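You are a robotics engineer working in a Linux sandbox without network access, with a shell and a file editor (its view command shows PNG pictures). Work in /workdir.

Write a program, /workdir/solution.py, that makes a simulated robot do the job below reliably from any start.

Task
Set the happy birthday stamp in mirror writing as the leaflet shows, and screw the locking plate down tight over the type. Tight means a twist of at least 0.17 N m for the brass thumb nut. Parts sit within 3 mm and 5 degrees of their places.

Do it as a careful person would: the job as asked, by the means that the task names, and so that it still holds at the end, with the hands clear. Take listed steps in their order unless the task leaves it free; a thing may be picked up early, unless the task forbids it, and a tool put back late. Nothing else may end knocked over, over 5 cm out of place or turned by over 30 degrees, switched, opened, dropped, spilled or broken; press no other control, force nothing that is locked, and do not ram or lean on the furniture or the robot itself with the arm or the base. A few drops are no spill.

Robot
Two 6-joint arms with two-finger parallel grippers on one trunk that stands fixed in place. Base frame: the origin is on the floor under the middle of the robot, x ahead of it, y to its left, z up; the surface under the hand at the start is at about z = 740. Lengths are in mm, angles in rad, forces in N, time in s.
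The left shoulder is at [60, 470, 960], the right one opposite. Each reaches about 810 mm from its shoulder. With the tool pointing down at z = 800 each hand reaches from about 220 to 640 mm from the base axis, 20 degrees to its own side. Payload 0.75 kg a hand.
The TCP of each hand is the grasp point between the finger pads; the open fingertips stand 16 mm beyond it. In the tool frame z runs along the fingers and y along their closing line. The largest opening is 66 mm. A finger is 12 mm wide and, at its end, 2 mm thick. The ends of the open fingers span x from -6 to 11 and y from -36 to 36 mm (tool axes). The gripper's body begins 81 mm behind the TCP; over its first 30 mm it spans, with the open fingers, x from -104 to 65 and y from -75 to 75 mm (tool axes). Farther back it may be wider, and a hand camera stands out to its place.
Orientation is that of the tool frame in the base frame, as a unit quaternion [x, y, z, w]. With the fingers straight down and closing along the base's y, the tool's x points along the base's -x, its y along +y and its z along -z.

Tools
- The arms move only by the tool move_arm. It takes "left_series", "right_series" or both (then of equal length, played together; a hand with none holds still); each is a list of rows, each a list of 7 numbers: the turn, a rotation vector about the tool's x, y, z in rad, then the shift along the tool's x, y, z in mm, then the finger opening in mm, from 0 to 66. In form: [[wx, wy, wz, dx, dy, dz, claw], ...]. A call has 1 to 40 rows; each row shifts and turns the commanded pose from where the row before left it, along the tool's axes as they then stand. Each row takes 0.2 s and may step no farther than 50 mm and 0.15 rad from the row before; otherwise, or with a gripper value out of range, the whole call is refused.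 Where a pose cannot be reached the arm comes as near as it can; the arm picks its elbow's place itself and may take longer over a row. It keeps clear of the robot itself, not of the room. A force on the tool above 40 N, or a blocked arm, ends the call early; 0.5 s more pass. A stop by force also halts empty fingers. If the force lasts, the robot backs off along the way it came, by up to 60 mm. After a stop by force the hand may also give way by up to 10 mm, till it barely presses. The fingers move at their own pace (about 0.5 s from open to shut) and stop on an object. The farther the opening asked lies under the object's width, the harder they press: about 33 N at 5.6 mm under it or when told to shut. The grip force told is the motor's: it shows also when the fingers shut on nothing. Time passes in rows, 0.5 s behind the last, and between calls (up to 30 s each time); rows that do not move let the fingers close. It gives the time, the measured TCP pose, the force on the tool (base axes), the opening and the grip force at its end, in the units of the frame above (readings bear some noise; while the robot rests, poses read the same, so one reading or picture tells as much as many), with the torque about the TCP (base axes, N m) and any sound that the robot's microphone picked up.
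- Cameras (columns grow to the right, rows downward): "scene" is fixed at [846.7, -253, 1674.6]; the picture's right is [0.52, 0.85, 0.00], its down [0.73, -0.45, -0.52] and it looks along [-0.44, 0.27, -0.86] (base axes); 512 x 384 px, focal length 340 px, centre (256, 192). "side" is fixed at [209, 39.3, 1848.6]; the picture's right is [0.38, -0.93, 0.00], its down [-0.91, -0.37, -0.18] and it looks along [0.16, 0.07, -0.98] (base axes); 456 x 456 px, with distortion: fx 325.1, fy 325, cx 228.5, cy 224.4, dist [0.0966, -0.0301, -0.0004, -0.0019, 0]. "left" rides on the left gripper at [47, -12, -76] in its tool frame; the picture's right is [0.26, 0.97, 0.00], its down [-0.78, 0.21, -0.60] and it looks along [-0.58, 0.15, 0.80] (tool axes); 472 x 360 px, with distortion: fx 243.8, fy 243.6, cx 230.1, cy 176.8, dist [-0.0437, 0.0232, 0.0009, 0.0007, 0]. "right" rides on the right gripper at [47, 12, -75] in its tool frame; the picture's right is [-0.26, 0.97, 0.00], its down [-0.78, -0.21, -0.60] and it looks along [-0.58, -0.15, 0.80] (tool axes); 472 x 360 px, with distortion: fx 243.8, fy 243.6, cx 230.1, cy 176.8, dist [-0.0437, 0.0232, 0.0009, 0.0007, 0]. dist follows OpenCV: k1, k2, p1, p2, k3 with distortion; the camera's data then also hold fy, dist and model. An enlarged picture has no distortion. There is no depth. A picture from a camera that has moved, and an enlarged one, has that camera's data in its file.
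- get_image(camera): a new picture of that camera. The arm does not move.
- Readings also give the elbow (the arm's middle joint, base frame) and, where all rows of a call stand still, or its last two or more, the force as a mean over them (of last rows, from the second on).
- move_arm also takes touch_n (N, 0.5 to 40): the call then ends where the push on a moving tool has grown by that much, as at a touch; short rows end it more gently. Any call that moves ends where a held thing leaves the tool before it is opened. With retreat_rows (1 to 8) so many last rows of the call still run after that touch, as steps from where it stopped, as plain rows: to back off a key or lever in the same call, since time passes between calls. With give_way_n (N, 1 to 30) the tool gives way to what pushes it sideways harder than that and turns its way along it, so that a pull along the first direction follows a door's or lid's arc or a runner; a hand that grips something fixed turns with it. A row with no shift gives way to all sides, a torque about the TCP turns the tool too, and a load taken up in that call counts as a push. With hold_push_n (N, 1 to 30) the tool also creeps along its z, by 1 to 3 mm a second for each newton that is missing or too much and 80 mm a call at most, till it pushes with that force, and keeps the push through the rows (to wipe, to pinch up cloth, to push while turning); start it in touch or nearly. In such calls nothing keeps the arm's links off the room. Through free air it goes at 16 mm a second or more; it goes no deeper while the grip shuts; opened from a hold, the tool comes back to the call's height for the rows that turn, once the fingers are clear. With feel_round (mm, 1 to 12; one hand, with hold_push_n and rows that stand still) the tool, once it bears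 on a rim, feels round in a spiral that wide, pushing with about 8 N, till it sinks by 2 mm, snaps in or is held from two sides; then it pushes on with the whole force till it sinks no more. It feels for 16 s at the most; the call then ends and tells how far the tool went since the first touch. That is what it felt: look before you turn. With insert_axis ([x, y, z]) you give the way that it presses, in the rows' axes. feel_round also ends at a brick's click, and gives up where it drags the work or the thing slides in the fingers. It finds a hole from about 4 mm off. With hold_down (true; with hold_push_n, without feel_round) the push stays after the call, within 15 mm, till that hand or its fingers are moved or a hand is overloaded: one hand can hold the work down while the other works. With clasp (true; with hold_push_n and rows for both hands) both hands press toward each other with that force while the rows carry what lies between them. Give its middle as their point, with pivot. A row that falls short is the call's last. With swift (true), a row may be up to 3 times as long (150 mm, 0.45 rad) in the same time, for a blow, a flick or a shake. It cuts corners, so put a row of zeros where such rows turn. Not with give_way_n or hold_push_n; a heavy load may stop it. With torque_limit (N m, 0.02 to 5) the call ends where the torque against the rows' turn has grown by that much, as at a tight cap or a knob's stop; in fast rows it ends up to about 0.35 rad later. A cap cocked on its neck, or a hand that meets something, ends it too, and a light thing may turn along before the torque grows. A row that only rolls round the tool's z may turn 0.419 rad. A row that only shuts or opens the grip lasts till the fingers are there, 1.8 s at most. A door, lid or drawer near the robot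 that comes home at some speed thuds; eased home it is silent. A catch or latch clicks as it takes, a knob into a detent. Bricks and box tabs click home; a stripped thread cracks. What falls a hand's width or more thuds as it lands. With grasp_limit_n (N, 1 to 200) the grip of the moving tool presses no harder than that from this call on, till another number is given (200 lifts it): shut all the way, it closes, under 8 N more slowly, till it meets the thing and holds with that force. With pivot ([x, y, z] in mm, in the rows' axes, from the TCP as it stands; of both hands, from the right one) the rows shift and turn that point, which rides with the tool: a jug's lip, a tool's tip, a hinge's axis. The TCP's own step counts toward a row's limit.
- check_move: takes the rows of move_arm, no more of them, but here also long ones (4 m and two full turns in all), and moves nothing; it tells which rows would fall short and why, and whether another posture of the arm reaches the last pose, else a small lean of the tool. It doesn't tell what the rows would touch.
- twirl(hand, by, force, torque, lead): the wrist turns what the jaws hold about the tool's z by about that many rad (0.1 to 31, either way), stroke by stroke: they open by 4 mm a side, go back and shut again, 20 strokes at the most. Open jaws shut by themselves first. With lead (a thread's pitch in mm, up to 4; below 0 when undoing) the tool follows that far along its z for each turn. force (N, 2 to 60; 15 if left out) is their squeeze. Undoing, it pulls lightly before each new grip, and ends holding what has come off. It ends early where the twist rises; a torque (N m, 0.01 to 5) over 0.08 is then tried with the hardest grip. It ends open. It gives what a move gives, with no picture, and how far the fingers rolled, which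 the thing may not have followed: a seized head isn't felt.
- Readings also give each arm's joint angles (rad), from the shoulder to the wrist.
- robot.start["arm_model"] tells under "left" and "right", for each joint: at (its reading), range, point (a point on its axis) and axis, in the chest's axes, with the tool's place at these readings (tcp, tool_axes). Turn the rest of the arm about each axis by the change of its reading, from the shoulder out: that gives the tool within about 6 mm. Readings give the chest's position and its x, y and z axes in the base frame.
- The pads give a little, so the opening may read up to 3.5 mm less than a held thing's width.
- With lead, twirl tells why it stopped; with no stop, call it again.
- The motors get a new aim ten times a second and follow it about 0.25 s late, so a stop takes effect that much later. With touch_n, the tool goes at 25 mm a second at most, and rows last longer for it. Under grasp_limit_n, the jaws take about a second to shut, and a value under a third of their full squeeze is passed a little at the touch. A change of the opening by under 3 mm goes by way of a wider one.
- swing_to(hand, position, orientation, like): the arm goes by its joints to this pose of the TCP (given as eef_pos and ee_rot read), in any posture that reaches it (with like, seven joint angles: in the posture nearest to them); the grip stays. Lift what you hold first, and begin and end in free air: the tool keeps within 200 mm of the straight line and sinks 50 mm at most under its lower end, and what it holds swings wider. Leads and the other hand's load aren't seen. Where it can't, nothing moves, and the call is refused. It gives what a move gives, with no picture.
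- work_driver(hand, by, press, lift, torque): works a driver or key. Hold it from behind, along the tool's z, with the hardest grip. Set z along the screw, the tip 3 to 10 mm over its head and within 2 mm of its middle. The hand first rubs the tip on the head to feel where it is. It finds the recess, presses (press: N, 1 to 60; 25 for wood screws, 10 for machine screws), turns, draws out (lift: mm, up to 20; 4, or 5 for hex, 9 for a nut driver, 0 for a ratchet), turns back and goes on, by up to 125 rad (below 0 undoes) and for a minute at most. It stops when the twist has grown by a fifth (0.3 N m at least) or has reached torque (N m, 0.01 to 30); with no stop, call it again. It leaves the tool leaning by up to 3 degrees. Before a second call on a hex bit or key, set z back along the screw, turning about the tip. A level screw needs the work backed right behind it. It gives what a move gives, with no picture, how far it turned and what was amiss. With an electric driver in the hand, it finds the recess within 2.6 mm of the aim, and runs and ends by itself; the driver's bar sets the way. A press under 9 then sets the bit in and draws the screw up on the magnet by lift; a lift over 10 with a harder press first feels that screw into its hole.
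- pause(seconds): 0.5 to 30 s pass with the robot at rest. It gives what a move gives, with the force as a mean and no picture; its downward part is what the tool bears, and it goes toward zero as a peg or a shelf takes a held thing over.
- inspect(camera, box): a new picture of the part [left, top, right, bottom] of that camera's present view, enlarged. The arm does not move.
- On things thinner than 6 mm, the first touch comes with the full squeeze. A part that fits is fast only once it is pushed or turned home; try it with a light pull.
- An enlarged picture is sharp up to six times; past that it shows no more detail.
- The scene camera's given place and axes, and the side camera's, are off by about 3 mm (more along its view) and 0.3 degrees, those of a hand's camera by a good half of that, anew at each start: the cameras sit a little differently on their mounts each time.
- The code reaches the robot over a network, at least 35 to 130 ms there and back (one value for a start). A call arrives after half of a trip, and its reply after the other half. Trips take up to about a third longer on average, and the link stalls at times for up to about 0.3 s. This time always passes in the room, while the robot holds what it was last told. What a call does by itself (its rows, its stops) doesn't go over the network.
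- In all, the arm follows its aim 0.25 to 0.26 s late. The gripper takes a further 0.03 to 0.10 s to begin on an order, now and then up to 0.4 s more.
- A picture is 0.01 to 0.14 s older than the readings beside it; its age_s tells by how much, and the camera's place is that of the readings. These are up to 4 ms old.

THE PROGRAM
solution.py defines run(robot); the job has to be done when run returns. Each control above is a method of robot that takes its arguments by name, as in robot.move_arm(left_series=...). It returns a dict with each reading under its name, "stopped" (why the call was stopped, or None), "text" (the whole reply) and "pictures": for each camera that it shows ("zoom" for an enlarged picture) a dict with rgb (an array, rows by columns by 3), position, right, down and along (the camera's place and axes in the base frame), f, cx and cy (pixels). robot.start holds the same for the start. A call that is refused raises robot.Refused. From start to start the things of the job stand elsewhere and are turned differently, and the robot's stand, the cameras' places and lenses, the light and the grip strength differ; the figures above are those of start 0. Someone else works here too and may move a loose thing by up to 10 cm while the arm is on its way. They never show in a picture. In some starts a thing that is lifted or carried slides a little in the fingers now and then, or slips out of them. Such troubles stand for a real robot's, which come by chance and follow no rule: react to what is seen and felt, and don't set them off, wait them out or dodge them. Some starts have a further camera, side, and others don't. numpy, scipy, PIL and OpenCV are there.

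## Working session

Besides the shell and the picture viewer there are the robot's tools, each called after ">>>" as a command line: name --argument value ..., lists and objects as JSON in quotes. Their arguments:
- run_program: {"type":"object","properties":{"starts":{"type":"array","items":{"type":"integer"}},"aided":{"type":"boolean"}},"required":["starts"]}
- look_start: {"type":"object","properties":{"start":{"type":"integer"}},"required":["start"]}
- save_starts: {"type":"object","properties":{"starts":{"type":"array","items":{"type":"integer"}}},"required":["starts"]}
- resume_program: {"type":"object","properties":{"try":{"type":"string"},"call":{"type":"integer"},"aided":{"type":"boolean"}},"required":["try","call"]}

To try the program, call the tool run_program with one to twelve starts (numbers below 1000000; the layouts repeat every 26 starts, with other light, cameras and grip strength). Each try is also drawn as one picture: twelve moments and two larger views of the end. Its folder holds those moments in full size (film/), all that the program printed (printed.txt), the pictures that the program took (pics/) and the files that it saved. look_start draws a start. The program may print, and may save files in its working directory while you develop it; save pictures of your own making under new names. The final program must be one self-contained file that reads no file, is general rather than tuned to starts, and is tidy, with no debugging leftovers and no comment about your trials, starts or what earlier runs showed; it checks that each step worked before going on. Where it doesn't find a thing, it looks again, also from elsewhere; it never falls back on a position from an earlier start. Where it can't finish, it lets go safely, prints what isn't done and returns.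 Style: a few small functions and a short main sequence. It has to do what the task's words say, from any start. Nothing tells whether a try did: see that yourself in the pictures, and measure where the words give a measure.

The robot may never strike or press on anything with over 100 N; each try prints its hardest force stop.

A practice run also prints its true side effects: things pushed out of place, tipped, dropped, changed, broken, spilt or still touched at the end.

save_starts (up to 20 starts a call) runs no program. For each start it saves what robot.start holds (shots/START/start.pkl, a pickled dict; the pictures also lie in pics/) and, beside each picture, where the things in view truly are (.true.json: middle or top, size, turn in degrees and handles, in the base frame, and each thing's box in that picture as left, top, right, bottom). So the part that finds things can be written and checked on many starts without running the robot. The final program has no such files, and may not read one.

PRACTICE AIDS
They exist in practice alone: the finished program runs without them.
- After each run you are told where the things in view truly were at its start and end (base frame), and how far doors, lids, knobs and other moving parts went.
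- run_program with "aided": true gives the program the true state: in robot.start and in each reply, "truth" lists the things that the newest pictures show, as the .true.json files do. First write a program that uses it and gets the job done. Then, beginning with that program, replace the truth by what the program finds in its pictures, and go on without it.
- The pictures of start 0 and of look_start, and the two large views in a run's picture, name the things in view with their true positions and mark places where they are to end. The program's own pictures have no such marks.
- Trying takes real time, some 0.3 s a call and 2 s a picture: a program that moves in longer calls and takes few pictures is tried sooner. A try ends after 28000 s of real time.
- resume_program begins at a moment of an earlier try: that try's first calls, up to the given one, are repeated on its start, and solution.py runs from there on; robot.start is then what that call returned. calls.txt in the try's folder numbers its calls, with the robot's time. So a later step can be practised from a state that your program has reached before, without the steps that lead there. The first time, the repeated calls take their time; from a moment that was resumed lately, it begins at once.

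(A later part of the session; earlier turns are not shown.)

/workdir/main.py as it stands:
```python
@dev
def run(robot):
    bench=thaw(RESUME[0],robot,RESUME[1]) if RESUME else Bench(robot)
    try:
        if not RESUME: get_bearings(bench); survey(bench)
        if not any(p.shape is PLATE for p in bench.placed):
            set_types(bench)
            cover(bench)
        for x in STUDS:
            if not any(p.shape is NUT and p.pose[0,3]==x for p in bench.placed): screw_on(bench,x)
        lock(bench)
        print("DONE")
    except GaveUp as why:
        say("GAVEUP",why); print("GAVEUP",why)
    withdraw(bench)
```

```bash
cd /workdir; wc -l src/*.py dbg.py main.py; cat src/a_geom.py src/b_vision.py
```

```text
   59 src/a_geom.py
  266 src/b_vision.py
   61 src/c_things.py
  209 src/d_arm.py
   99 src/e_calib.py
   89 src/f_find.py
  241 src/g_world.py
  161 src/h_plan.py
  427 src/i_skills.py
  239 src/j_main.py
   62 dbg.py
   15 main.py
 1928 total
import contextlib
import itertools

import cv2
import numpy as np
from scipy.optimize import least_squares
from scipy.spatial.transform import Rotation

X, Y, Z = np.eye(3)
DOWN = np.diag([-1.0, 1.0, -1.0])
rad, norm = np.radians, np.linalg.norm


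class GaveUp(Exception):
    pass


# ---------------------------------------------------------------- poses (4 x 4, mm)

def rot(vector):
    return cv2.Rodrigues(np.asarray(vector, float))[0]


def frame(turn=np.eye(3), place=(0, 0, 0)):
    pose = np.eye(4)
    pose[:3, :3], pose[:3, 3] = turn, place
    return pose


def shift(*place):
    return frame(place=place)


def spin(vector):
    return frame(rot(vector))


def inv(pose):
    return frame(pose[:3, :3].T, -pose[:3, :3].T @ pose[:3, 3])


def apply(pose, points):
    return np.asarray(points, float) @ pose[:3, :3].T + pose[:3, 3]


def twist(step):
    return frame(rot(step[3:]), step[:3])


def untwist(pose):
    turn = pose[:3, :3]
    sine = (turn - turn.T)[[2, 0, 1], [1, 2, 0]] / 2
    angle = np.arctan2(norm(sine), (np.trace(turn) - 1) / 2)
    vector = sine / np.sinc(angle / np.pi) if angle < 3 else cv2.Rodrigues(turn.copy())[0].ravel()
    return np.r_[pose[:3, 3], vector]


def heading(pose):
    return np.arctan2(pose[1, 0], pose[0, 0])


# ---------------------------------------------------------------- pictures and wire models

TONES = np.array([[0.33, 0.34, 0.33], [1, -1, 0], [0.35, 0.35, -0.7]], "f4")
FINGER = [[(x, y, z) for x, z, inner, outer in part for y in (inner, outer)] for part in (
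    [(-4.5, 16.5, 0, 3), (8.3, 15, 0, 3), (26, -47, 6, 21), (-14, -60, 5, 21)],
    [(22, -45, 7, 21), (30, -52, 8, 23), (34, -60, 9, 23), (30, -68, 9, 23), (-14, -68, 8, 23), (-14, -50, 7, 21)])]


def camera_pose(picture):
    axes = np.array([picture[k] for k in ("right", "down", "along")], float).T
    left, _, right = np.linalg.svd(axes)
    return frame(left @ right, picture["position"])


def zoom_box(picture, pose, point, zoom):
    """The part of a camera's picture that shows a point enlarged."""
    size, local = np.array(picture["rgb"].shape[1::-1]), apply(inv(pose), point)
    half = size / np.clip(zoom, 1, 6) / 2
    middle = np.clip([picture["cx"], picture["cy"]] + picture["f"] * local[:2] / local[2], half, size - half)
    return [round(v) for v in np.r_[middle - half, middle + half]]


def sample(image, pixels, how=cv2.INTER_LINEAR):
    shape = pixels.shape[:-1]
    grid = pixels.reshape(shape[0], -1, 2).astype("f4")
    return cv2.remap(image, grid, None, how).reshape(shape + image.shape[2:])


class View:
    """An undistorted picture, its camera's pose, its gradients and where nothing blocks the sight."""

    def __init__(self, picture, pose):
        self.rgb, self.pose, self.focal = picture["rgb"], pose, picture["f"]
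        self.centre = np.array([picture["cx"], picture["cy"]])
        self.size = np.array(self.rgb.shape[1::-1])
        tone = self.rgb.astype("f4") @ TONES.T
        level = cv2.GaussianBlur(tone[..., 0], (0, 0), 3)[..., None] + 12
        self.gx, self.gy = (cv2.Scharr(tone, -1, *d, scale=1 / 32) / level for d in ((1, 0), (0, 1)))
        self.open = np.pad(np.ones(self.size[::-1] - 6, "u1"), 3)
        self.fields, self.blocks = {}, []

    def pixels(self, local):
        return self.centre + self.focal * local[..., :2] / np.maximum(local[..., 2:], 1)

    def project(self, points):
        return self.pixels(apply(inv(self.pose), points))

    def on_level(self, pixel, height):
        ray = self.pose[:3, :3] @ np.r_[(pixel - self.centre) / self.focal, 1]
        return self.pose[:3, 3] + ray * (height - self.pose[2, 3]) / ray[2]

    def clear(self, pixels):
        return sample(self.open, pixels[:, None], cv2.INTER_NEAREST)[:, 0] > 0

    def hide(self, points, hidden=True):
        cv2.fillConvexPoly(self.open, cv2.convexHull(self.project(points).astype("i4")), int(not hidden))

    def cover(self, shape, pose, margin):
        """Masks a thing."""
        for box in shape.boxes:
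            self.hide(apply(pose, corners_of(box + [[-margin], [margin]])))
        self.fields = {}

    def from_above(self, middle, half, scale):
        """The picture redrawn square to the table, round a point, at `scale` pixels a millimetre."""
        size, pose = int(2 * half * scale), frame(np.diag([1.0, -1, -1]), self.pose[:3, 3])
        local = apply(inv(pose), middle)
        focal, centre = scale * local[2], size / 2 - scale * local[:2]
        rays = np.dstack([*np.meshgrid(np.arange(size) - centre[0], np.arange(size) - centre[1]), np.full((size, size), focal)])
        pixels = self.pixels(rays @ pose[:3, :3] @ self.pose[:3, :3])
        view = View({"rgb": sample(self.rgb, pixels), "f": focal, "cx": centre[0], "cy": centre[1]}, pose)
        view.open &= sample(self.open, pixels, cv2.INTER_NEAREST)
        return view

    def spots(self, scale):
        """Pixels with sharp edges of several directions round them; `scale` is in pixels a millimetre."""
        xx, xy, yy = (self.gx ** 2).sum(2), (self.gx * self.gy).sum(2), (self.gy ** 2).sum(2)
        sharp = np.maximum((xx + yy) ** 0.5 - cv2.GaussianBlur((xx + yy) ** 0.5, (0, 0), 2.5), 0)
        weight = self.open * sharp ** 2 / (sharp ** 2 + 0.012 ** 2) / (xx + yy + 1e-9)
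        xx, xy, yy = (cv2.GaussianBlur(weight * t, (0, 0), 6.5 * scale) for t in (xx, xy, yy))
        corner = (xx + yy) / 2 - np.hypot((xx - yy) / 2, xy)
        peaks = np.argwhere((corner == cv2.dilate(corner, np.ones((2 * int(8 * scale) + 1,) * 2))) & (corner > 0.045))
        return peaks[np.argsort(-corner[tuple(peaks.T)]), ::-1]

    def field(self, blur, border):
        """How near each pixel is to an edge of each of twelve directions."""
        if (blur, border) not in self.fields:
            a, b = (self.gx ** 2 - self.gy ** 2).sum(2), 2 * (self.gx * self.gy).sum(2)
            strength, angle = np.hypot(a, b) ** 0.5, np.arctan2(b, a) / 2
            grid = np.dstack(np.meshgrid(*map(np.arange, self.size)))
            step = np.dstack([np.cos(angle), np.sin(angle)])
            ridge = (strength >= sample(strength, grid + step)) & (strength >= sample(strength, grid - step))
            edge = ridge * self.open * strength ** 2 / (strength ** 2 + 0.02 ** 2)
            block = np.ones((2 * int(blur / 1.5) + 1,) * 2)
            layers = [edge * np.maximum(np.cos(2 * angle - k * np.pi / 6), 0) ** 3 for k in range(12)]
            layers = np.array([cv2.GaussianBlur(cv2.dilate(e.astype("f4"), block), (0, 0), blur / 2) for e in layers])
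            self.fields[blur, border] = np.pad(layers - layers.mean(0), ((0,), (border,), (border,)))
        return self.fields[blur, border]


class Shape:
    """Points on a thing's edges, and the boxes that hide them.

    Signed edges are brighter on their left. On a round thing, the upright lines show only as its outline.
    """

    def __init__(self, lines, boxes, step, signed=(), is_round=False):
        points, ways, flags = [], [], []
        for i, (a, b) in enumerate(np.array([*lines, *signed], float)):
            n = max(1, round(norm((b - a) / step)))
            points += list(a + np.outer((np.arange(n) + 0.5) / n, b - a))
            ways += [(b - a) / norm(b - a)] * n
            flags += [i >= len(lines)] * n
        self.points, self.ways, self.signed = np.array(points), np.array(ways), np.array(flags)
        self.outline = np.flatnonzero(is_round & (self.ways[:, 2] > 0.9))
        self.boxes = np.array(boxes, float) + [[0.12], [-0.12]]
        self.corners = np.concatenate([corners_of(box) for box in boxes])
        self.middle = (self.corners.min(0) + self.corners.max(0)) / 2

    def seen(self, view, pose):
        """The visible points: index, pixel, direction in the picture, place before the camera."""
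        relative = inv(view.pose) @ pose
        hidden = np.zeros(len(self.points), bool)
        for place, boxes in [(pose, self.boxes), *view.blocks]:
            points = apply(inv(place) @ pose, self.points)
            cuts = (boxes[:, :, None] - points) / (apply(inv(place), view.pose[:3, 3]) - points + 1e-6)
            hidden |= (cuts.max(1).min(-1) > np.maximum(cuts.min(1).max(-1), 0)).any(0)
        outward = self.points[self.outline, :2]
        sight = inv(relative)[:2, 3] - outward
        hidden[self.outline] |= abs((sight * outward).sum(1)) > 0.135 * norm(sight, axis=1) * norm(outward, axis=1)
        local = apply(relative, self.points)
        pixels = view.pixels(local)
        along = view.pixels(local + 0.1 * self.ways @ relative[:3, :3].T) - pixels
        length = norm(along, axis=1)
        k = np.flatnonzero(~hidden & (local[:, 2] > 20) & (length * local[:, 2] > 0.025 * view.focal))
        return k, pixels[k], along[k] / length[k, None], local[k]


def corners_of(box):
    return np.array(list(itertools.product(*zip(*box))), float)


def box_lines(box):
    corners = corners_of(box)
    return [(corners[i], corners[i | bit]) for i in range(8) for bit in (1, 2, 4) if not i & bit]


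def loop(corners):
    return list(zip(corners, [*corners[1:], corners[0]]))


def rectangle(x0, x1, y0, y1, z):
    return loop([(x0, y0, z), (x1, y0, z), (x1, y1, z), (x0, y1, z)])


def circle(radius, z, x=0, n=16):
    return [(x + radius * np.cos(a), radius * np.sin(a), z) for a in np.arange(n) * 2 * np.pi / n]


def nearest_edges(view, pixels, along, reach, signed):
    """For each model point: the normal, the distance along it to a fitting edge, and that edge's quality."""
    normal, steps = along[:, ::-1] * [-1, 1], np.arange(-reach - 1, reach + 1.01, 0.5)
    grid = (pixels[:, None, None] + normal[:, None, None] * steps[:, None, None]
            + along[:, None, None] * np.array([[-2.0], [0], [2]]))
    gx, gy = (sum(np.moveaxis(sample(g, grid), 2, 0)) / 3 for g in (view.gx, view.gy))
    nx, ny = normal[:, 0, None, None], normal[:, 1, None, None]
    across = gx * nx + gy * ny
    strength = norm(across, axis=2) * ~(signed[:, None] & (across[..., 0] > 0))
    middle = strength[:, 1:-1]
    quality = np.maximum(middle - 2 * norm(gx * ny - gy * nx, axis=2)[:, 1:-1], 0)
    quality = quality / (quality + 0.02) * (middle >= strength[:, :-2]) * (middle > strength[:, 2:])
    quality *= sample(view.open, grid[:, 1:-1, 1], cv2.INTER_NEAREST)
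    i, j = np.arange(len(pixels)), np.argmax(quality * np.exp(-0.5 * (steps[1:-1] / (0.6 * reach)) ** 2), 1)
    a, b, c = strength[i, j], strength[i, j + 1], strength[i, j + 2]
    return normal, steps[j + 1] + np.clip(0.25 * (a - c) / np.minimum(a - 2 * b + c, -1e-6), -0.5, 0.5), quality[i, j]


def measure(shape, view, pose, reach):
    k, pixels, along, local = shape.seen(view, pose)
    clear = view.clear(pixels) if len(k) else []
    if not any(clear):
        return np.zeros((0, 6)), np.zeros(0), np.zeros(0), k[:0]
    k, local = k[clear], local[clear]
    normal, gap, quality = nearest_edges(view, pixels[clear], along[clear], reach, shape.signed[k])
    slope = np.c_[normal, -(normal * local[:, :2]).sum(1) / local[:, 2]] * view.focal / local[:, 2:]
    slope = slope @ view.pose[:3, :3].T @ pose[:3, :3]
    return np.c_[slope, np.cross(shape.points[k], slope)], gap, quality, k


def fit(shape, view, pose, spread=(20, 20, 20, 0.2, 0.2, 0.2), reaches=(6, 4, 3, 2, 2), axes=np.eye(3)):
    """Draws the model onto the picture's edges, free by `spread` along and about `axes`. Gives the fit (0 to 1) and pose."""
    root = np.kron(np.eye(2), axes.T @ pose[:3, :3]) / np.array(spread)[:, None]
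    first, prior = pose, root.T @ root
    for reach in reaches:
        slopes, gaps, quality, _ = measure(shape, view, pose, reach)
        pull, step = prior @ untwist(inv(first) @ pose), np.zeros(6)
        for _ in range(3):
            weighted = slopes.T * quality / (1 + ((gaps - slopes @ step) / (0.35 * reach)) ** 2) * 2 / reach ** 2
            step = np.linalg.solve(weighted @ slopes + prior, weighted @ gaps - pull)
        pose = pose @ twist(step)
    hits = quality * np.exp(-0.5 * ((gaps - slopes @ step) / (0.4 * reaches[-1])) ** 2)
    return hits.sum() / max(len(hits), min(len(shape.points) / 8, 90)), pose


def support(shape, view, pose):
    """The share of a model's edges that the picture shows, with most weight on the side where it shows fewest."""
    k, pixels, along, _ = shape.seen(view, pose)
    if len(k) < 20:
        return 0
    normal, gaps, quality = nearest_edges(view, pixels, along, 2, shape.signed[k])
    outward = normal * np.sign((normal * (pixels - view.project(apply(pose, shape.middle)))).sum(1))[:, None]
    sides = np.maximum(outward @ np.array(circle(1, 0, n=12))[:, :2].T, 0) ** 2
    shares = quality * np.exp(-0.5 * (gaps / 0.8) ** 2) @ sides / (np.where(view.clear(pixels), 1, 0.6) @ sides + 0.01 * len(k))
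    return (shares.min() + np.median(shares)) / 2 * (sides.mean(0).min() > 0.03)


def evidence(shape, view, pose):
    """How much the picture speaks for a pose: edges that it shows count for it, missing ones against."""
    _, gaps, quality, _ = measure(shape, view, pose, 2)
    return (quality * np.exp(-0.5 * (gaps / 0.9) ** 2) - 0.3).sum()


def layers(along):
    return np.round(np.arctan2(along[:, 1], along[:, 0]) * 12 / np.pi + 6).astype(int) % 12


def glide(shape, view, poses, length, width, step, keep):
    """Shifts the model at each pose within its plane, lengthwise and sideways, and gives the best distinct poses."""
    grid = np.mgrid[-length:length + 0.1:step, -width:width + 0.1:step].reshape(2, -1).T
    field, found, kept = view.field(3, 1), [], []
    for pose in poses:
        k, _, along, local = shape.seen(view, pose)
        pixels = view.pixels(local.astype("f4") + (grid @ pose[:3, :2].T @ view.pose[:3, :3]).astype("f4")[:, None])
        column, row = np.moveaxis(np.clip(pixels + 1.5, 0, view.size + 1).astype(int), -1, 0)
        scores = field[layers(along), row, column].sum(1)
        found += [(scores[i], pose @ shift(*grid[i], 0)) for i in np.argsort(-scores)[:40]]
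    for _, pose in sorted(found, key=lambda f: -f[0]):
        if len(kept) < keep and all(norm(pose[:3, 3] - other[:3, 3]) > 2.2 * step for other in kept):
            kept.append(pose)
    return kept


def search(shape, view, poses, reach, blur, keep):
    """Slides the model at each pose over the picture, by up to `reach` pixels, and gives the best poses."""
    stride = max(1, int(blur / 1.4))
    reach = stride * int(np.ceil(reach / stride))
    field = view.field(blur, 2 * reach + 1)
    windows = np.lib.stride_tricks.sliding_window_view(field, (2 * reach + 1,) * 2, (1, 2))[..., ::stride, ::stride]
    found = []
    for pose in poses:
        k, pixels, along, local = shape.seen(view, pose)
        near = ((pixels > -reach) & (pixels < view.size + reach - 1)).all(1)
        if near.sum() < 10:
            continue
        column, row = np.round(pixels[near]).astype(int).T + reach + 1
        scores = windows[layers(along[near]), row, column].sum(0) / len(k)
        middle = local[near].mean(0)
        slide = np.array(np.unravel_index(scores.argmax(), scores.shape))[::-1] * stride - reach
        found.append((scores.max(), shift(*view.pose[:3, :2] @ slide * middle[2] / view.focal) @ pose))
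    return [pose for _, pose in sorted(found, key=lambda f: -f[0])[:keep]]


def best(results):
    return max(results, key=lambda result: result[0], default=(0, None))
```

```bash
cd /workdir; cat src/c_things.py src/d_arm.py
```

```text
# ---------------------------------------------------------------- the things

TABLE, BOARD = 740, 749
FLOOR, RIM, PLATE_SEAT, NUT_SEAT, STUD_TOP, TYPE_TOP = 12, 17, 19, 23, 38, 45.5        # heights in the holder
TWIST, STROKE = 0.22, 1.3        # N m that a tight nut has to withstand, and rad that it is turned at a time
LEAFLET_STEPS = [["leaf", "flower", "H", "A", "P"], ["P", "Y", "flower", "leaf"], ["B", "I", "R", "T"], ["H", "D", "A", "Y"]]
POCKETS = [((n - 1) * 8.4 - i * 16.8, y) for n, y in ((9, 16.8), (8, -16.8)) for i in range(n)]
STUDS = (112, -112)
STROKES = {
    "P": [[(4, -5), (4, 5), (-1.5, 5), (-3.5, 3.7), (-3.5, 0.7), (-1.5, -0.5), (4, -0.5)]],
    "Y": [[(-4, 5), (0, -0.2), (4, 5)], [(0, -0.2), (0, -5)]],
    "B": [[(-1.5, 0.3), (-4, -1.3), (-4, -3.4), (-2, -5), (4, -5), (4, 5), (-1.5, 5), (-3.2, 3.6), (-3.2, 1.5), (-1.5, 0.3),
           (4, 0.3)]],
    "I": [[(-2.6, 5), (2.6, 5)], [(0, 5), (0, -5)], [(-2.6, -5), (2.6, -5)]],
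    "H": [[(-4, -5), (-4, 5)], [(4, -5), (4, 5)], [(-4, 0), (4, 0)]],
    "A": [[(-4.1, -5), (0, 5), (4.1, -5)], [(-2.7, -2), (2.7, -2)]],
    "R": [[(4, -5), (4, 5), (-1.5, 5), (-3.5, 3.7), (-3.5, 0.8), (-1.5, -0.4), (4, -0.4)], [(-0.3, -0.5), (-4, -5)]],
    "T": [[(-4, 5), (4, 5)], [(0, 5), (0, -5)]],
    "D": [[(4, -5), (4, 5), (-0.5, 5), (-4, 2.3), (-4, -2.3), (-0.5, -5), (4, -5)]],
    "leaf": [[(x * (1 - y * y / 25), y) for y in range(-5, 6)] for x in (-2.6, -1.2, 1.2, 2.6)],
    "flower": [[(x, y)] + [(x + u, y + v) for u, v, _ in circle(1, 0)] for x, y, _ in circle(3.5, 0, n=12)[1::2] + [(0, 0, 0)]]}
INKS = {"flower": (0.5, -1, 0.4), "leaf": (-1, 0.7, -0.1)}        # how their colours stand out, in log RGB
SYMMETRIC = ("H", "I", "leaf", "flower")

TYPE_BOXES = np.array([[(-6.9, -10.85, 0), (6.9, 10.85, 5.9)], [(-6.9, -7.4, 5.9), (6.9, 7.4, 29.6)],
                       [(-6.1, -6.6, 29.6), (6.1, 6.6, 31.6)]])
TYPE_LINES = box_lines(TYPE_BOXES[1]) + rectangle(-6.1, 6.1, -6.6, 6.6, 31.6)
TYPE = Shape(box_lines(TYPE_BOXES[0]) + TYPE_LINES, TYPE_BOXES, 1.5)
NUT_PARTS = [(6.8, 0, 4), (12, 4, 14)]        # hub and disc: radius, bottom, top
NUT = Shape([line for radius, z in [(3.9, 0), (6.8, 0), (12, 4), (12, 14), (3.9, 14)] for line in loop(circle(radius, z, n=int(3.4 * radius)))]
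            + [line for radius, low, high in NUT_PARTS for line in zip(circle(radius, low, n=24), circle(radius, high, n=24))],
            [[(-x, -y, low), (x, y, high)] for radius, low, high in NUT_PARTS for x, y, _ in circle(radius, 0, n=24)[1:6]], 2.5, is_round=True)
PLATE_TOP = (rectangle(-126, 126, -29, 29, 4) + rectangle(-76, 76, -29, 29, 4)[1::2]
             + [((-76, y, 4), (76, y, 4)) for y in (-24.9, -8.7, 8.7, 24.9)])
PLATE_BOXES = np.array([[(-126, -29, 0), (-76.2, 29, 4)], [(76.2, -29, 0), (126, 29, 4)], [(-126, -8.7, 0), (126, 8.7, 4)],
                        [(-126, 24.9, 0), (126, 29, 4)], [(-126, -29, 0), (126, -24.9, 4)]])
PLATE = Shape(PLATE_TOP + rectangle(-126, 126, -29, 29, 0) + [line for x in STUDS for line in loop(circle(3.9, 4, x, 8))],
              PLATE_BOXES, (5, 3, 3))
WORK_BOARD = Shape(rectangle(-160, 160, -340, 340, 0), [[(-160, -340, -9), (160, 340, 0)]], 8)
LEAFLET = Shape(rectangle(0, 297, -210, 210, 0) + rectangle(197, 229, 73, 194, 0) + rectangle(27, 60, -195, -73, 0)
                + rectangle(104, 140, 83, 200, 0), [[(0, -210, -3), (297, 210, 0)]], 6)


def stamp_with(parts):
    """The holder with the parts that are in it. The few edges across its length are marked more densely."""
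    lines = rectangle(-127, 127, -34.6, 34.6, RIM)[1:]
    boxes = [[(-127, -34.6, 0), (127, 34.6, RIM)]] + [[(x - 3, -3, RIM), (x + 3, 3, STUD_TOP)] for x in STUDS]
    stripe, free = rectangle(-99.2, 99.2, -34, -29.8, RIM + 0.5), set(POCKETS)
    for part in parts:
        place = part.pose[:3, 3]
        boxes += list(part.shape.boxes + place)
        free = {pocket for pocket in free if norm(place[:2] - pocket) > 1}
        lines += [line + place for line in (PLATE_TOP if part.shape is PLATE else TYPE_LINES)]
    signed = [(b, a) for y in (16.8, -16.8) for a, b in rectangle(-127, 127, y - 11.6, y + 11.6, RIM)[::2]]
    signed += [(b, a) for x, y in sorted(free) for a, b in rectangle(x - 7.65, x + 7.65, y - 11.6, y + 11.6, RIM)[1::2]]
    return Shape(lines, boxes, (7, 3, 6), signed + stripe + stripe[1::2] * 4)


HOLDER = stamp_with([])


# ---------------------------------------------------------------- the arms

JOINTS = [0, 1, 3, 4, 5, 6]
LINKS = np.array([(0, 0, 0), (59.55, 0, 300), (0, 0, 300), (0, 0, 0), (0, 0, 0), (0, 0, 199.7)])
SAG = np.array([0, 4.1, 3, 12, 8, 0]) * 1e-5           # rad per mm of the hand's lever
STRAIGHTEST = 0.375                                    # the least elbow reading that the arm follows well
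FRICTION = np.array([4.7, 11.6, 6.7, 1.3, 1.2, 6.5]) * 1e-3


def quaternion(pose):
    vector = untwist(pose)[3:]
    return [*map(float, vector * np.sinc(norm(vector) / 2 / np.pi) / 2), float(np.cos(norm(vector) / 2))]


class Arm:
    """One arm. Poses are true ones: `offset` and `mount` hold what calibration found."""

    def __init__(self, robot, name):
        model = robot.start["arm_model"][name]
        self.robot, self.name, self.side = robot, name, 1 if name == "right" else -1
        self.shoulder = np.add(model["point"][1], np.round(robot.start["chest position"]))
        self.limits = np.array(model["range"])[JOINTS].T
        self.offset, self.way, self.claw, self.parked, self.partner = np.zeros(6), np.zeros(6), 66, False, None
        self.read(robot.start)
        self.aim, self.lens = self.joints, robot.start["pictures"][name]
        self.mount = self.nominal_mount = inv(self.pose) @ camera_pose(self.lens)
        self.normal = np.tile(np.eye(2) * 2, (6, 1, 1))
        self.moment = 2 * np.c_[SAG * 300, FRICTION]

    def read(self, reply):
        self.joints = np.array(reply[self.name + "_joint angles"])[JOINTS]
        self.gap, self.pose = reply[self.name + "_finger_gap"], self.chain(self.joints + self.offset)[0]
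        self.torque = -self.chain(self.joints)[0][:3, 2] @ reply[self.name + "_wrist_torque"]
        return reply

    def chain(self, joints):
        """The tool's pose, and each joint's axis and place."""
        turn, place, axes, places = np.eye(3), self.shoulder, [], []
        for angle, axis, link in zip(joints, (Z * self.side, Y, Y, Z * self.side, Y, Z * self.side), LINKS):
            axes.append(turn @ axis)
            places.append(place)
            turn = turn @ rot(axis * angle)
            place = place + turn @ link
        return frame(turn, place), np.array(axes), np.array(places)

    def solutions(self, poses):
        """The joint readings for many tool poses, and the room left: mm of reach, or centiradians of a joint."""
        wrist, upper = poses[:, :3, 3] - LINKS[5, 2] * poses[:, :3, 2] - self.shoulder, norm(LINKS[1])
        span, crook = norm(wrist, axis=1), np.arctan2(LINKS[1, 0], LINKS[1, 2])
        reach = norm(upper * Z + rot(Y * (STRAIGHTEST + self.offset[2] - crook)) @ LINKS[2])
        waist, bend = np.arctan2(wrist[:, 1], wrist[:, 0]), np.arccos((np.minimum(span, reach) ** 2 - upper ** 2 - 9e4) / (600 * upper))
        lift = np.arccos(wrist[:, 2] / span) - np.arctan2(300 * np.sin(bend), upper + 300 * np.cos(bend))
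        hand = Rotation.from_euler("ZY", np.c_[waist, lift + bend]).inv().as_matrix() @ poses[:, :3, :3]
        joints = np.c_[self.side * waist, lift - crook, bend + crook, self.side * np.arctan2(hand[:, 1, 2], hand[:, 0, 2]),
                       np.arccos(hand[:, 2, 2]), self.side * np.arctan2(hand[:, 2, 1], -hand[:, 2, 0])] - self.offset
        angles = np.c_[joints - self.limits[0], self.limits[1] - joints, 1.8 - abs(joints[:, 3]), joints[:, 4] - 0.25]
        return joints, np.c_[reach - span, span - 130, 100 * angles - 3].min(1)

    def solve(self, pose, margin=1):
        joints, room = self.solutions(pose[None])
        return joints[0] if room[0] > margin else None

    def drag(self, joints):
        """What pulls each joint off its aim: the hand's lever and the way it last turned."""
        pose, axes, places = self.chain(joints)
        return np.c_[np.cross(axes, apply(pose, -110 * Z) - places)[:, 2] / 300, self.way]

    def gains(self):
        return np.linalg.solve(self.normal, self.moment[..., None])[..., 0]

    def play(self, aims, claw=None, **options):
        """Sends joint aims as rows, one row each unless it is too long. A stop changes the commanded poses of both hands."""
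        self.claw, self.parked, rows = self.claw if claw is None else float(claw), False, []
        for start, end in zip([self.aim, *aims], aims):
            step = untwist(inv(self.chain(start)[0]) @ self.chain(end)[0])
            n = 1 + int(max(norm(step[:3]) / 48, norm(step[3:]) / (0.145 if any((end - start)[:5]) else 0.41)))
            rows += [[*(np.r_[step[3:], rot(-step[3:] * k / n) @ step[:3]] / n).round(7).tolist(), self.claw] for k in range(n)]
        self.aim = aims[-1]
        for i in range(0, len(rows), 40):
            reply = self.read(self.robot.move_arm(**{self.name + "_series": rows[i:i + 40]}, **options))
            if reply["stopped"]:
                say("stopped", reply["stopped"])
                self.partner.read(reply)
                self.resync()
                self.partner.resync()
                break
        return reply

    def follow(self, path, claw=None, pace=40):
        """Goes through joint readings, easing out, with aims that allow for sag and friction."""
        path = np.array([self.joints, *path])
        fine = np.concatenate([np.linspace(a, b, 4, endpoint=False) for a, b in zip(path, path[1:])] + [path[-1:]])
        poses = [self.chain(joints)[0] for joints in fine]
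        steps = np.array([untwist(inv(a) @ b) for a, b in zip(poses, poses[1:])])
        rows = np.r_[0, np.cumsum(np.maximum(norm(steps[:, :3], axis=1) / pace, norm(steps[:, 3:], axis=1) / 0.125))]
        ease = min(1, rows[-1]) * np.array([0.4, 0.1, 0])
        marks = np.r_[np.linspace(0, max(rows[-1] - 1, 0), int(np.ceil(rows[-1])))[1:], rows[-1] - ease]
        gains, anchor, aims = self.gains(), self.joints.copy(), []
        for joints in np.array([np.interp(marks, rows, column) for column in fine.T]).T:
            turning = abs(joints - anchor) > 0.002
            self.way[turning], anchor[turning] = np.sign(joints - anchor)[turning], joints[turning]
            if not aims:
                aims.append(self.joints + (self.drag(self.joints) * gains).sum(1))
            aims.append(joints + (self.drag(joints) * gains).sum(1))
        if self.play(aims, claw)["stopped"]:
            return
        if abs(self.joints - path[-1]).max() > (0.022 if pace >= 40 else 0.05):
            say("resync", pace, (self.joints - path[-1]) * 1e3)
            self.resync()
            if pace >= 40:
                self.follow(path[-1:], pace=15)
        elif pace >= 40:
            drag = self.drag(self.joints) * (abs(path[-1] - path[-2]) > 0.01)[:, None]
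            self.normal += drag[:, :, None] * drag[:, None]
            self.moment += drag * (self.aim - self.joints)[:, None]

    def straight(self, start, end):
        """Joint readings along the straight line between two tool poses, as far as it is in reach."""
        step = untwist(inv(start) @ end)
        n = 1 + int(max(norm(step[:3]) / 12, norm(step[3:]) / 0.1))
        joints, room = self.solutions(np.array([start @ twist(step * k / n) for k in range(1, n + 1)]))
        return list(joints[room > -8]) or [self.joints]

    def line(self, pose, claw=None, pace=15):
        self.follow(self.straight(self.pose, pose), claw, pace)

    def rates(self, point):
        """How a point on the tool shifts and turns with each joint."""
        _, axes, places = self.chain(self.joints + self.offset)
        return np.c_[np.cross(axes, point - places), axes].T

    def trim(self, point, step, turn=0.0, sink=0.0):
        """Joint changes that move a point on the tool sideways and turn it, by the wrist, and sink it, by the shoulder."""
        rates, change = self.rates(point), np.zeros(6)
        change[1] = -sink / rates[2, 1]
        change[3:] = np.linalg.solve(rates[[0, 1, 5], 3:], np.r_[step[:2], turn] - rates[[0, 1, 5], 1] * change[1])
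        return np.clip(change, -0.08, 0.08)

    def nudge(self, change, rows=1):
        """Turns joints by small amounts, against their friction, and leaves them all at ease so that none creeps on."""
        friction, way = self.gains()[:, 1], np.sign(change) * (abs(change) > 0.001)
        start, self.way = self.aim - self.way * friction, np.zeros(6)
        pushed = np.linspace(start, start + change, rows + 1)[1:] + way * friction
        return self.play([*pushed, pushed[-1], start + change])

    def relax(self, ease):
        """Stops pressing: the aims come to where the joints are, but for `ease`, by which they differ in free air."""
        self.way = np.zeros(6)
        return self.play([self.joints + ease])

    def wiggle_down(self, point, miss, turn, depth, radius, sway):
        """Moves a point on the tool by `miss`, then presses it `depth` deeper while the wrist circles for the opening."""
        start = self.aim + self.trim(point, miss, turn, -miss[2])
        start[1] += (1 - self.way[1]) * self.gains()[1, 1]
        self.way[1], sink, aims = 1, self.trim(point, 0 * X, 0, depth), [(self.aim + start) / 2, start]
        for k in range(15):
            size, share = min(1, (k + 2) / 8, (14 - k) / 2), np.full(6, k / 14)
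            share[1] = min(1, (k + 1) * 1.7 / depth)
            aims.append(start + sink * share + size * self.trim(point, rot(Z * k * 1.05) @ X * radius, sway * np.sin(k * 1.7)))
        return self.play(aims)

    def rolled(self):
        return self.aim[5] * self.side

    def roll(self, angle, step, claw, **options):
        """Sets the fingers, then turns the last joint alone to `angle`, counted clockwise from above."""
        change = (angle - self.rolled()) * self.side
        turns = np.linspace(0, change, 1 + int(np.ceil(abs(change) / step)))
        return self.play([self.aim + np.eye(6)[5] * turn for turn in turns], claw, **options)

    def resync(self):
        """Sets the commanded pose anew to where the arm is, as rows only tell its changes."""
        self.way = np.zeros(6)
        self.aim = self.joints + (self.drag(self.joints) * self.gains()).sum(1)
        pose, like = self.chain(self.aim)[0], np.insert(self.aim, 2, 0).tolist()
        with contextlib.suppress(self.robot.Refused):
            self.read(self.robot.swing_to(hand=self.name, position=pose[:3, 3].tolist(), orientation=quaternion(pose), like=like))

    def grip(self, claw):
        self.play([self.aim] * 2, claw)

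    def look(self, point, zoom):
        """An enlarged picture round a point, with the fingers masked."""
        camera = self.pose @ self.mount
        reply = self.robot.inspect(camera=self.name, box=zoom_box(self.lens, camera, point, zoom))
        view = View(reply["pictures"]["zoom"], camera)
        for side, part in itertools.product((1, -1), FINGER):
            view.hide(apply(self.pose, (part + Y * (self.gap / 2 + 0.3)) * [1, side, 1]))
        return view

    def vantage(self, point, distance, yaw=0.0, slant=0):
        """The steepest pose in reach, from `slant` degrees on, from which the camera sees a point above the fingers."""
        home = np.cross(Z, self.shoulder - point)
        for lean in rad(np.arange(slant, 70, 5)):
            turn = rot(home / norm(home) * lean) @ rot(Z * yaw) @ np.array([Y, X, -Z])
            pose = frame(turn, point) @ shift(0, 0, -distance) @ spin(-0.4 * X) @ inv(self.mount)
            if self.solve(pose, 8) is not None:
                return pose
        return None

    def home(self):
        return frame(DOWN, self.shoulder + [200, -40 * self.side, 40])

    def go_home(self):
        """Parks the hand, which has to be high above the table."""
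        self.follow([self.solve(self.home())], 66)
        self.parked = True
```

```bash
cd /workdir; cat src/e_calib.py src/f_find.py
```

```text
# ---------------------------------------------------------------- the large things, and calibration on the holder

def fixed_views(robot, point, width):
    """Enlarged pictures of the fixed cameras, about `width` mm wide at the point."""
    views = []
    for name in sorted(set(robot.start["pictures"]) & {"scene", "side"}):
        picture = robot.start["pictures"][name]
        pose = camera_pose(picture)
        zoom = picture["rgb"].shape[0] * norm(pose[:3, 3] - point) / picture["f"] / width
        views.append(View(robot.inspect(camera=name, box=zoom_box(picture, pose, point, zoom))["pictures"]["zoom"], pose))
    return views


def anywhere(shape, view, middle, yaws, reach, base=np.eye(4)):
    """A large thing up to `reach` mm from `middle`, at one of the yaws: fit and pose."""
    poses = [shift(*middle) @ spin(Z * yaw) @ base for yaw in rad(yaws)]
    half = reach + np.ptp(shape.corners, axis=0).max() / 2
    above = view.from_above(apply(poses[0], shape.middle), half, 230 / half)
    poses = search(shape, above, poses, int(reach * 230 / half), 2.6, 6)
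    if shape.signed.any():
        poses = [p @ spin(Z * turn) @ shift(8.4 * k, 0, 0) for p in poses for turn in (0, np.pi) for k in range(-2, 3)]
        poses = search(shape, above, poses, 3, 1.5, 10)
    return best(fit(shape, view, pose, (6, 6, 1.5, 0.01, 0.01, 0.05), (4, 3, 2)) for pose in poses)


def seek(arms, views, name, shape, middle, *where):
    """A large thing's pose in the fixed cameras' views; where these leave doubt, the hands look too."""
    score, pose = best(anywhere(shape, view, middle, *where) for view in views)
    for arm in arms:
        vantage = arm.vantage(middle, 420)
        if score < 0.45 and vantage is not None:
            arm.follow([arm.solve(vantage)])
            score, pose = best([(score, pose), anywhere(shape, arm.look(middle, 1), middle, *where)])
            arm.go_home()
    say("seek", name, score, pose is None or deg(pose))
    if score < 0.3:
        raise GaveUp(f"the {name} is not to be seen")
    return pose


def level(pose, height):
    return shift(*pose[:2, 3], height) @ spin(Z * heading(pose))


def holder_near(view, guess, rough):
    """The holder where it is expected; `rough` if the arm is not calibrated yet."""
    sight = guess[:3, 3] - view.pose[:3, 3]
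    poses = [shift(*sight * k) @ guess @ spin(Z * yaw) for k in ((-0.06, -0.03, 0, 0.03, 0.06) if rough else (0,))
             for yaw in rad(np.arange(-10, 10.1, 1.25) if rough else (-1.5, 0, 1.5))]
    found = best(fit(HOLDER, view, p) for p in search(HOLDER, view, poses, 60 if rough else 16, 3, 6 if rough else 2))
    if found[1] is None or not rough:
        return found
    return best([found] + [fit(HOLDER, view, found[1] @ shift(x, 0, 0)) for x in (-16.8, 16.8)])


def adjust(arms, sightings, guess):
    """Sets the joint offsets and camera mounts that explain all sightings of the holder. Gives its pose and the misfit."""
    spread = np.r_[np.tile([0.05] * 6 + [1.5] * 3 + [0.004] * 3, 2), 7, 7, 0.015]

    def unpack(x):
        x = x * spread
        for arm, part in zip(arms, x[:24].reshape(2, 12)):
            arm.offset, arm.mount = part[:6], arm.nominal_mount @ twist(part[6:])
            arm.pose = arm.chain(arm.joints + arm.offset)[0]
        return guess @ shift(*x[24:26], 0) @ spin(Z * x[26])

    def misfit(x):
        back = inv(unpack(x))
        return np.concatenate([x, *(untwist(back @ arm.chain(joints + arm.offset)[0] @ arm.mount @ seen)
                                    / [0.8, 0.8, 1.2, 0.015, 0.006, 0.005] for arm, joints, seen in sightings)])

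    result = least_squares(misfit, np.zeros(27), loss="soft_l1", f_scale=2, ftol=1e-4)
    STATE["resid"] = result.fun[27:].reshape(-1, 6)
    return unpack(result.x), np.sqrt(np.mean(result.fun[27:] ** 2))


def calibrate(arms, guess):
    """Looks at the holder from several sides with each hand. Gives the holder's pose, or None if the sightings disagree."""
    holder, sightings = guess, []
    for arm in arms:
        count = 0
        for yaw, distance in ((0, 230), (0.3, 180), (1.5, 170), (2.9, 190), (-0.6, 150), (-1.7, 170), (-2.8, 190), (0.8, 240)):
            middle = apply(holder, Z * RIM)
            pose = arm.vantage(middle, distance, heading(holder) % np.pi - np.pi / 2 + yaw * arm.side)
            if pose is None or count == 6:
                continue
            arm.follow([arm.solve(pose)])
            view = arm.look(middle, distance / 160)
            score, seen = holder_near(view, holder, count < 2)
            note("cal", view, [(HOLDER, seen)], score)
            if score > 0.35:
                sightings.append((arm, arm.joints, inv(view.pose) @ seen))
                (holder, misfit), count = adjust(arms, sightings, guess), count + 1
        arm.go_home()
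        if count < 3:
            return None
    return holder if misfit < 1.5 else None


# ---------------------------------------------------------------- finding and reading the small parts

def turns(tilts, span, step):
    return [rot(Z * yaw) @ rot(rad(tilt)) for tilt in tilts for yaw in rad(np.arange(0, span, step))]


ATTITUDES = [  # the likeliest first: shape, orientations, how firmly these are known
    (TYPE, turns([0 * X], 180, 10), 0.02), (NUT, turns([0 * X, 180 * X], 1, 1), 0.02), (TYPE, turns([90 * Y, 98 * X], 360, 10), 0.02),
    (NUT, turns([90 * X], 360, 10), 0.02), (NUT, turns([k * X for k in (25, 50, 70, 120, 150)], 360, 20), 0.2),
    (TYPE, turns([k * axis for k in (25, 50, 72) for axis in (X, Y)], 360, 12), 0.2),
    (TYPE, turns([k * axis for k in (115, 135, 157) for axis in (X, Y)], 360, 12) + turns([180 * X], 180, 10), 0.2)]


def sharpened(image):
    return cv2.GaussianBlur(image, (0, 0), 1) - 0.8 * cv2.GaussianBlur(image, (0, 0), 7)


def glyph_image(name):
    image = np.zeros((201, 201), "u1")
    cv2.polylines(image, [np.round(np.array(line) * 15 + 100).astype("i4") for line in STROKES[name]], False, 255, 23)
    return sharpened(cv2.resize(image, (67, 67), interpolation=cv2.INTER_AREA).astype("f4"))[4:-4, 4:-4]


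GLYPHS = {name: glyph_image(name) for name in STROKES}


def read_glyph(view, pose, names=STROKES):
    """How surely a type's face is read (0 to 1), its name, and its pose turned so that the glyph is upright."""
    steps, sight = np.arange(-34, 35) / 5.06, apply(inv(pose), view.pose[:3, 3]) - 33 * Z
    pixels = view.project(apply(pose, np.dstack([*np.meshgrid(steps, steps), np.full((69, 69), 32.5)])))
    if sight[2] < 0.35 * norm(sight) or view.clear(pixels.reshape(-1, 2)).mean() < 0.9:
        return 0, None, pose
    face, found = np.log(sample(view.rgb, pixels) + np.float32(10)), []
    for name in names:
        ink = sharpened(face @ np.float32(INKS.get(name, (-0.3, -0.3, -0.3))))
        found += [(cv2.matchTemplate(np.rot90(ink, k).copy(), GLYPHS[name], cv2.TM_CCOEFF_NORMED).max(), name, k)
                  for k in range(2 if name in SYMMETRIC else 4)]
    score, name, k = max(found)
    return score, name, pose @ spin(Z * k * np.pi / 2)


def leans(pose):
    return 0.2 < abs(pose[2, 2]) < 0.98


def likeness(shape, view, pose):
    """How surely a picture shows a type or nut at a pose. A face that can be read counts as much as clear edges."""
    score = support(shape, view, pose)
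    if shape is TYPE and score > 0.15 and read_glyph(view, pose)[0] > 0.62:
        return max(score, 0.4 + score / 2)
    return score + 0.05 * (shape is NUT and pose[2, 2] < -0.9)


def identify(view, pixel, ground):
    """What may lie near a pixel, the best first: fit, pose and shape."""
    found, scale = [], view.focal / apply(inv(view.pose), view.on_level(pixel, ground))[2]
    for shape, orientations, firm in ATTITUDES:
        heights = [ground - ((shape.corners - shape.middle) @ turn[2]).min() for turn in orientations]
        poses = [frame(turn, view.on_level(pixel, height)) @ shift(*-shape.middle) for turn, height in zip(orientations, heights)]
        for pose in search(shape, view, poses, 8 * round(18 * scale / 8), max(3, round(scale * 1.2)), 3):
            pose = fit(shape, view, pose, (8, 8, 6, firm, firm, 0.2))[1]
            found.append((likeness(shape, view, pose) - firm / 4, pose, shape))
        if best(found)[0] > 0.52 and firm < 0.1:
            break
    return sorted(found, key=lambda f: -f[0])


def cross_check(shape, pose, view, witness, ground):
    """Shifts a thing along its line of sight, but not into the `ground`, till a second picture agrees. Gives fit and pose.

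    The thing is turned alike in both pictures, but as the cameras' places are not exact, each may show it a little aside.
    """
    ray = view.pose[:3, 3] - apply(pose, shape.middle)
    poses = [shift(*ray / ray[2] * up) @ pose for up in range(-24, 41, 2)]
    poses = [pose for pose in poses if all(corner[2] > ground(corner) - 7 for corner in apply(pose, shape.corners))]
    found = []
    for other in search(shape, witness, poses, 8, 3, 2):
        pair = [None, fit(shape, witness, other, (2, 2, 2, 0.05, 0.05, 0.05), (4, 3, 2))[1]]
        for i, picture, firm in ((0, view, 0.02), (1, witness, 0.01)):
            start = (search(shape, picture, [pair[1 - i]], 8, 3, 1) or [other])[0]
            pair[i] = fit(shape, picture, start, (1.5, 1.5, 1.5, firm, firm, firm), (3, 2))[1]
        scores = [likeness(shape, *seen) for seen in zip((view, witness), pair)]
        middles = [apply(pose, shape.middle) for pose in pair]
        rays = np.c_[view.pose[:3, 3] - middles[0], middles[1] - witness.pose[:3, 3]]
        way = np.linalg.lstsq(rays, middles[1] - middles[0], rcond=None)[0][0]
        found.append(((min(scores) + np.mean(scores)) / 2, shift(*rays[:, 0] * way) @ pair[0]))
    return best(found)
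```

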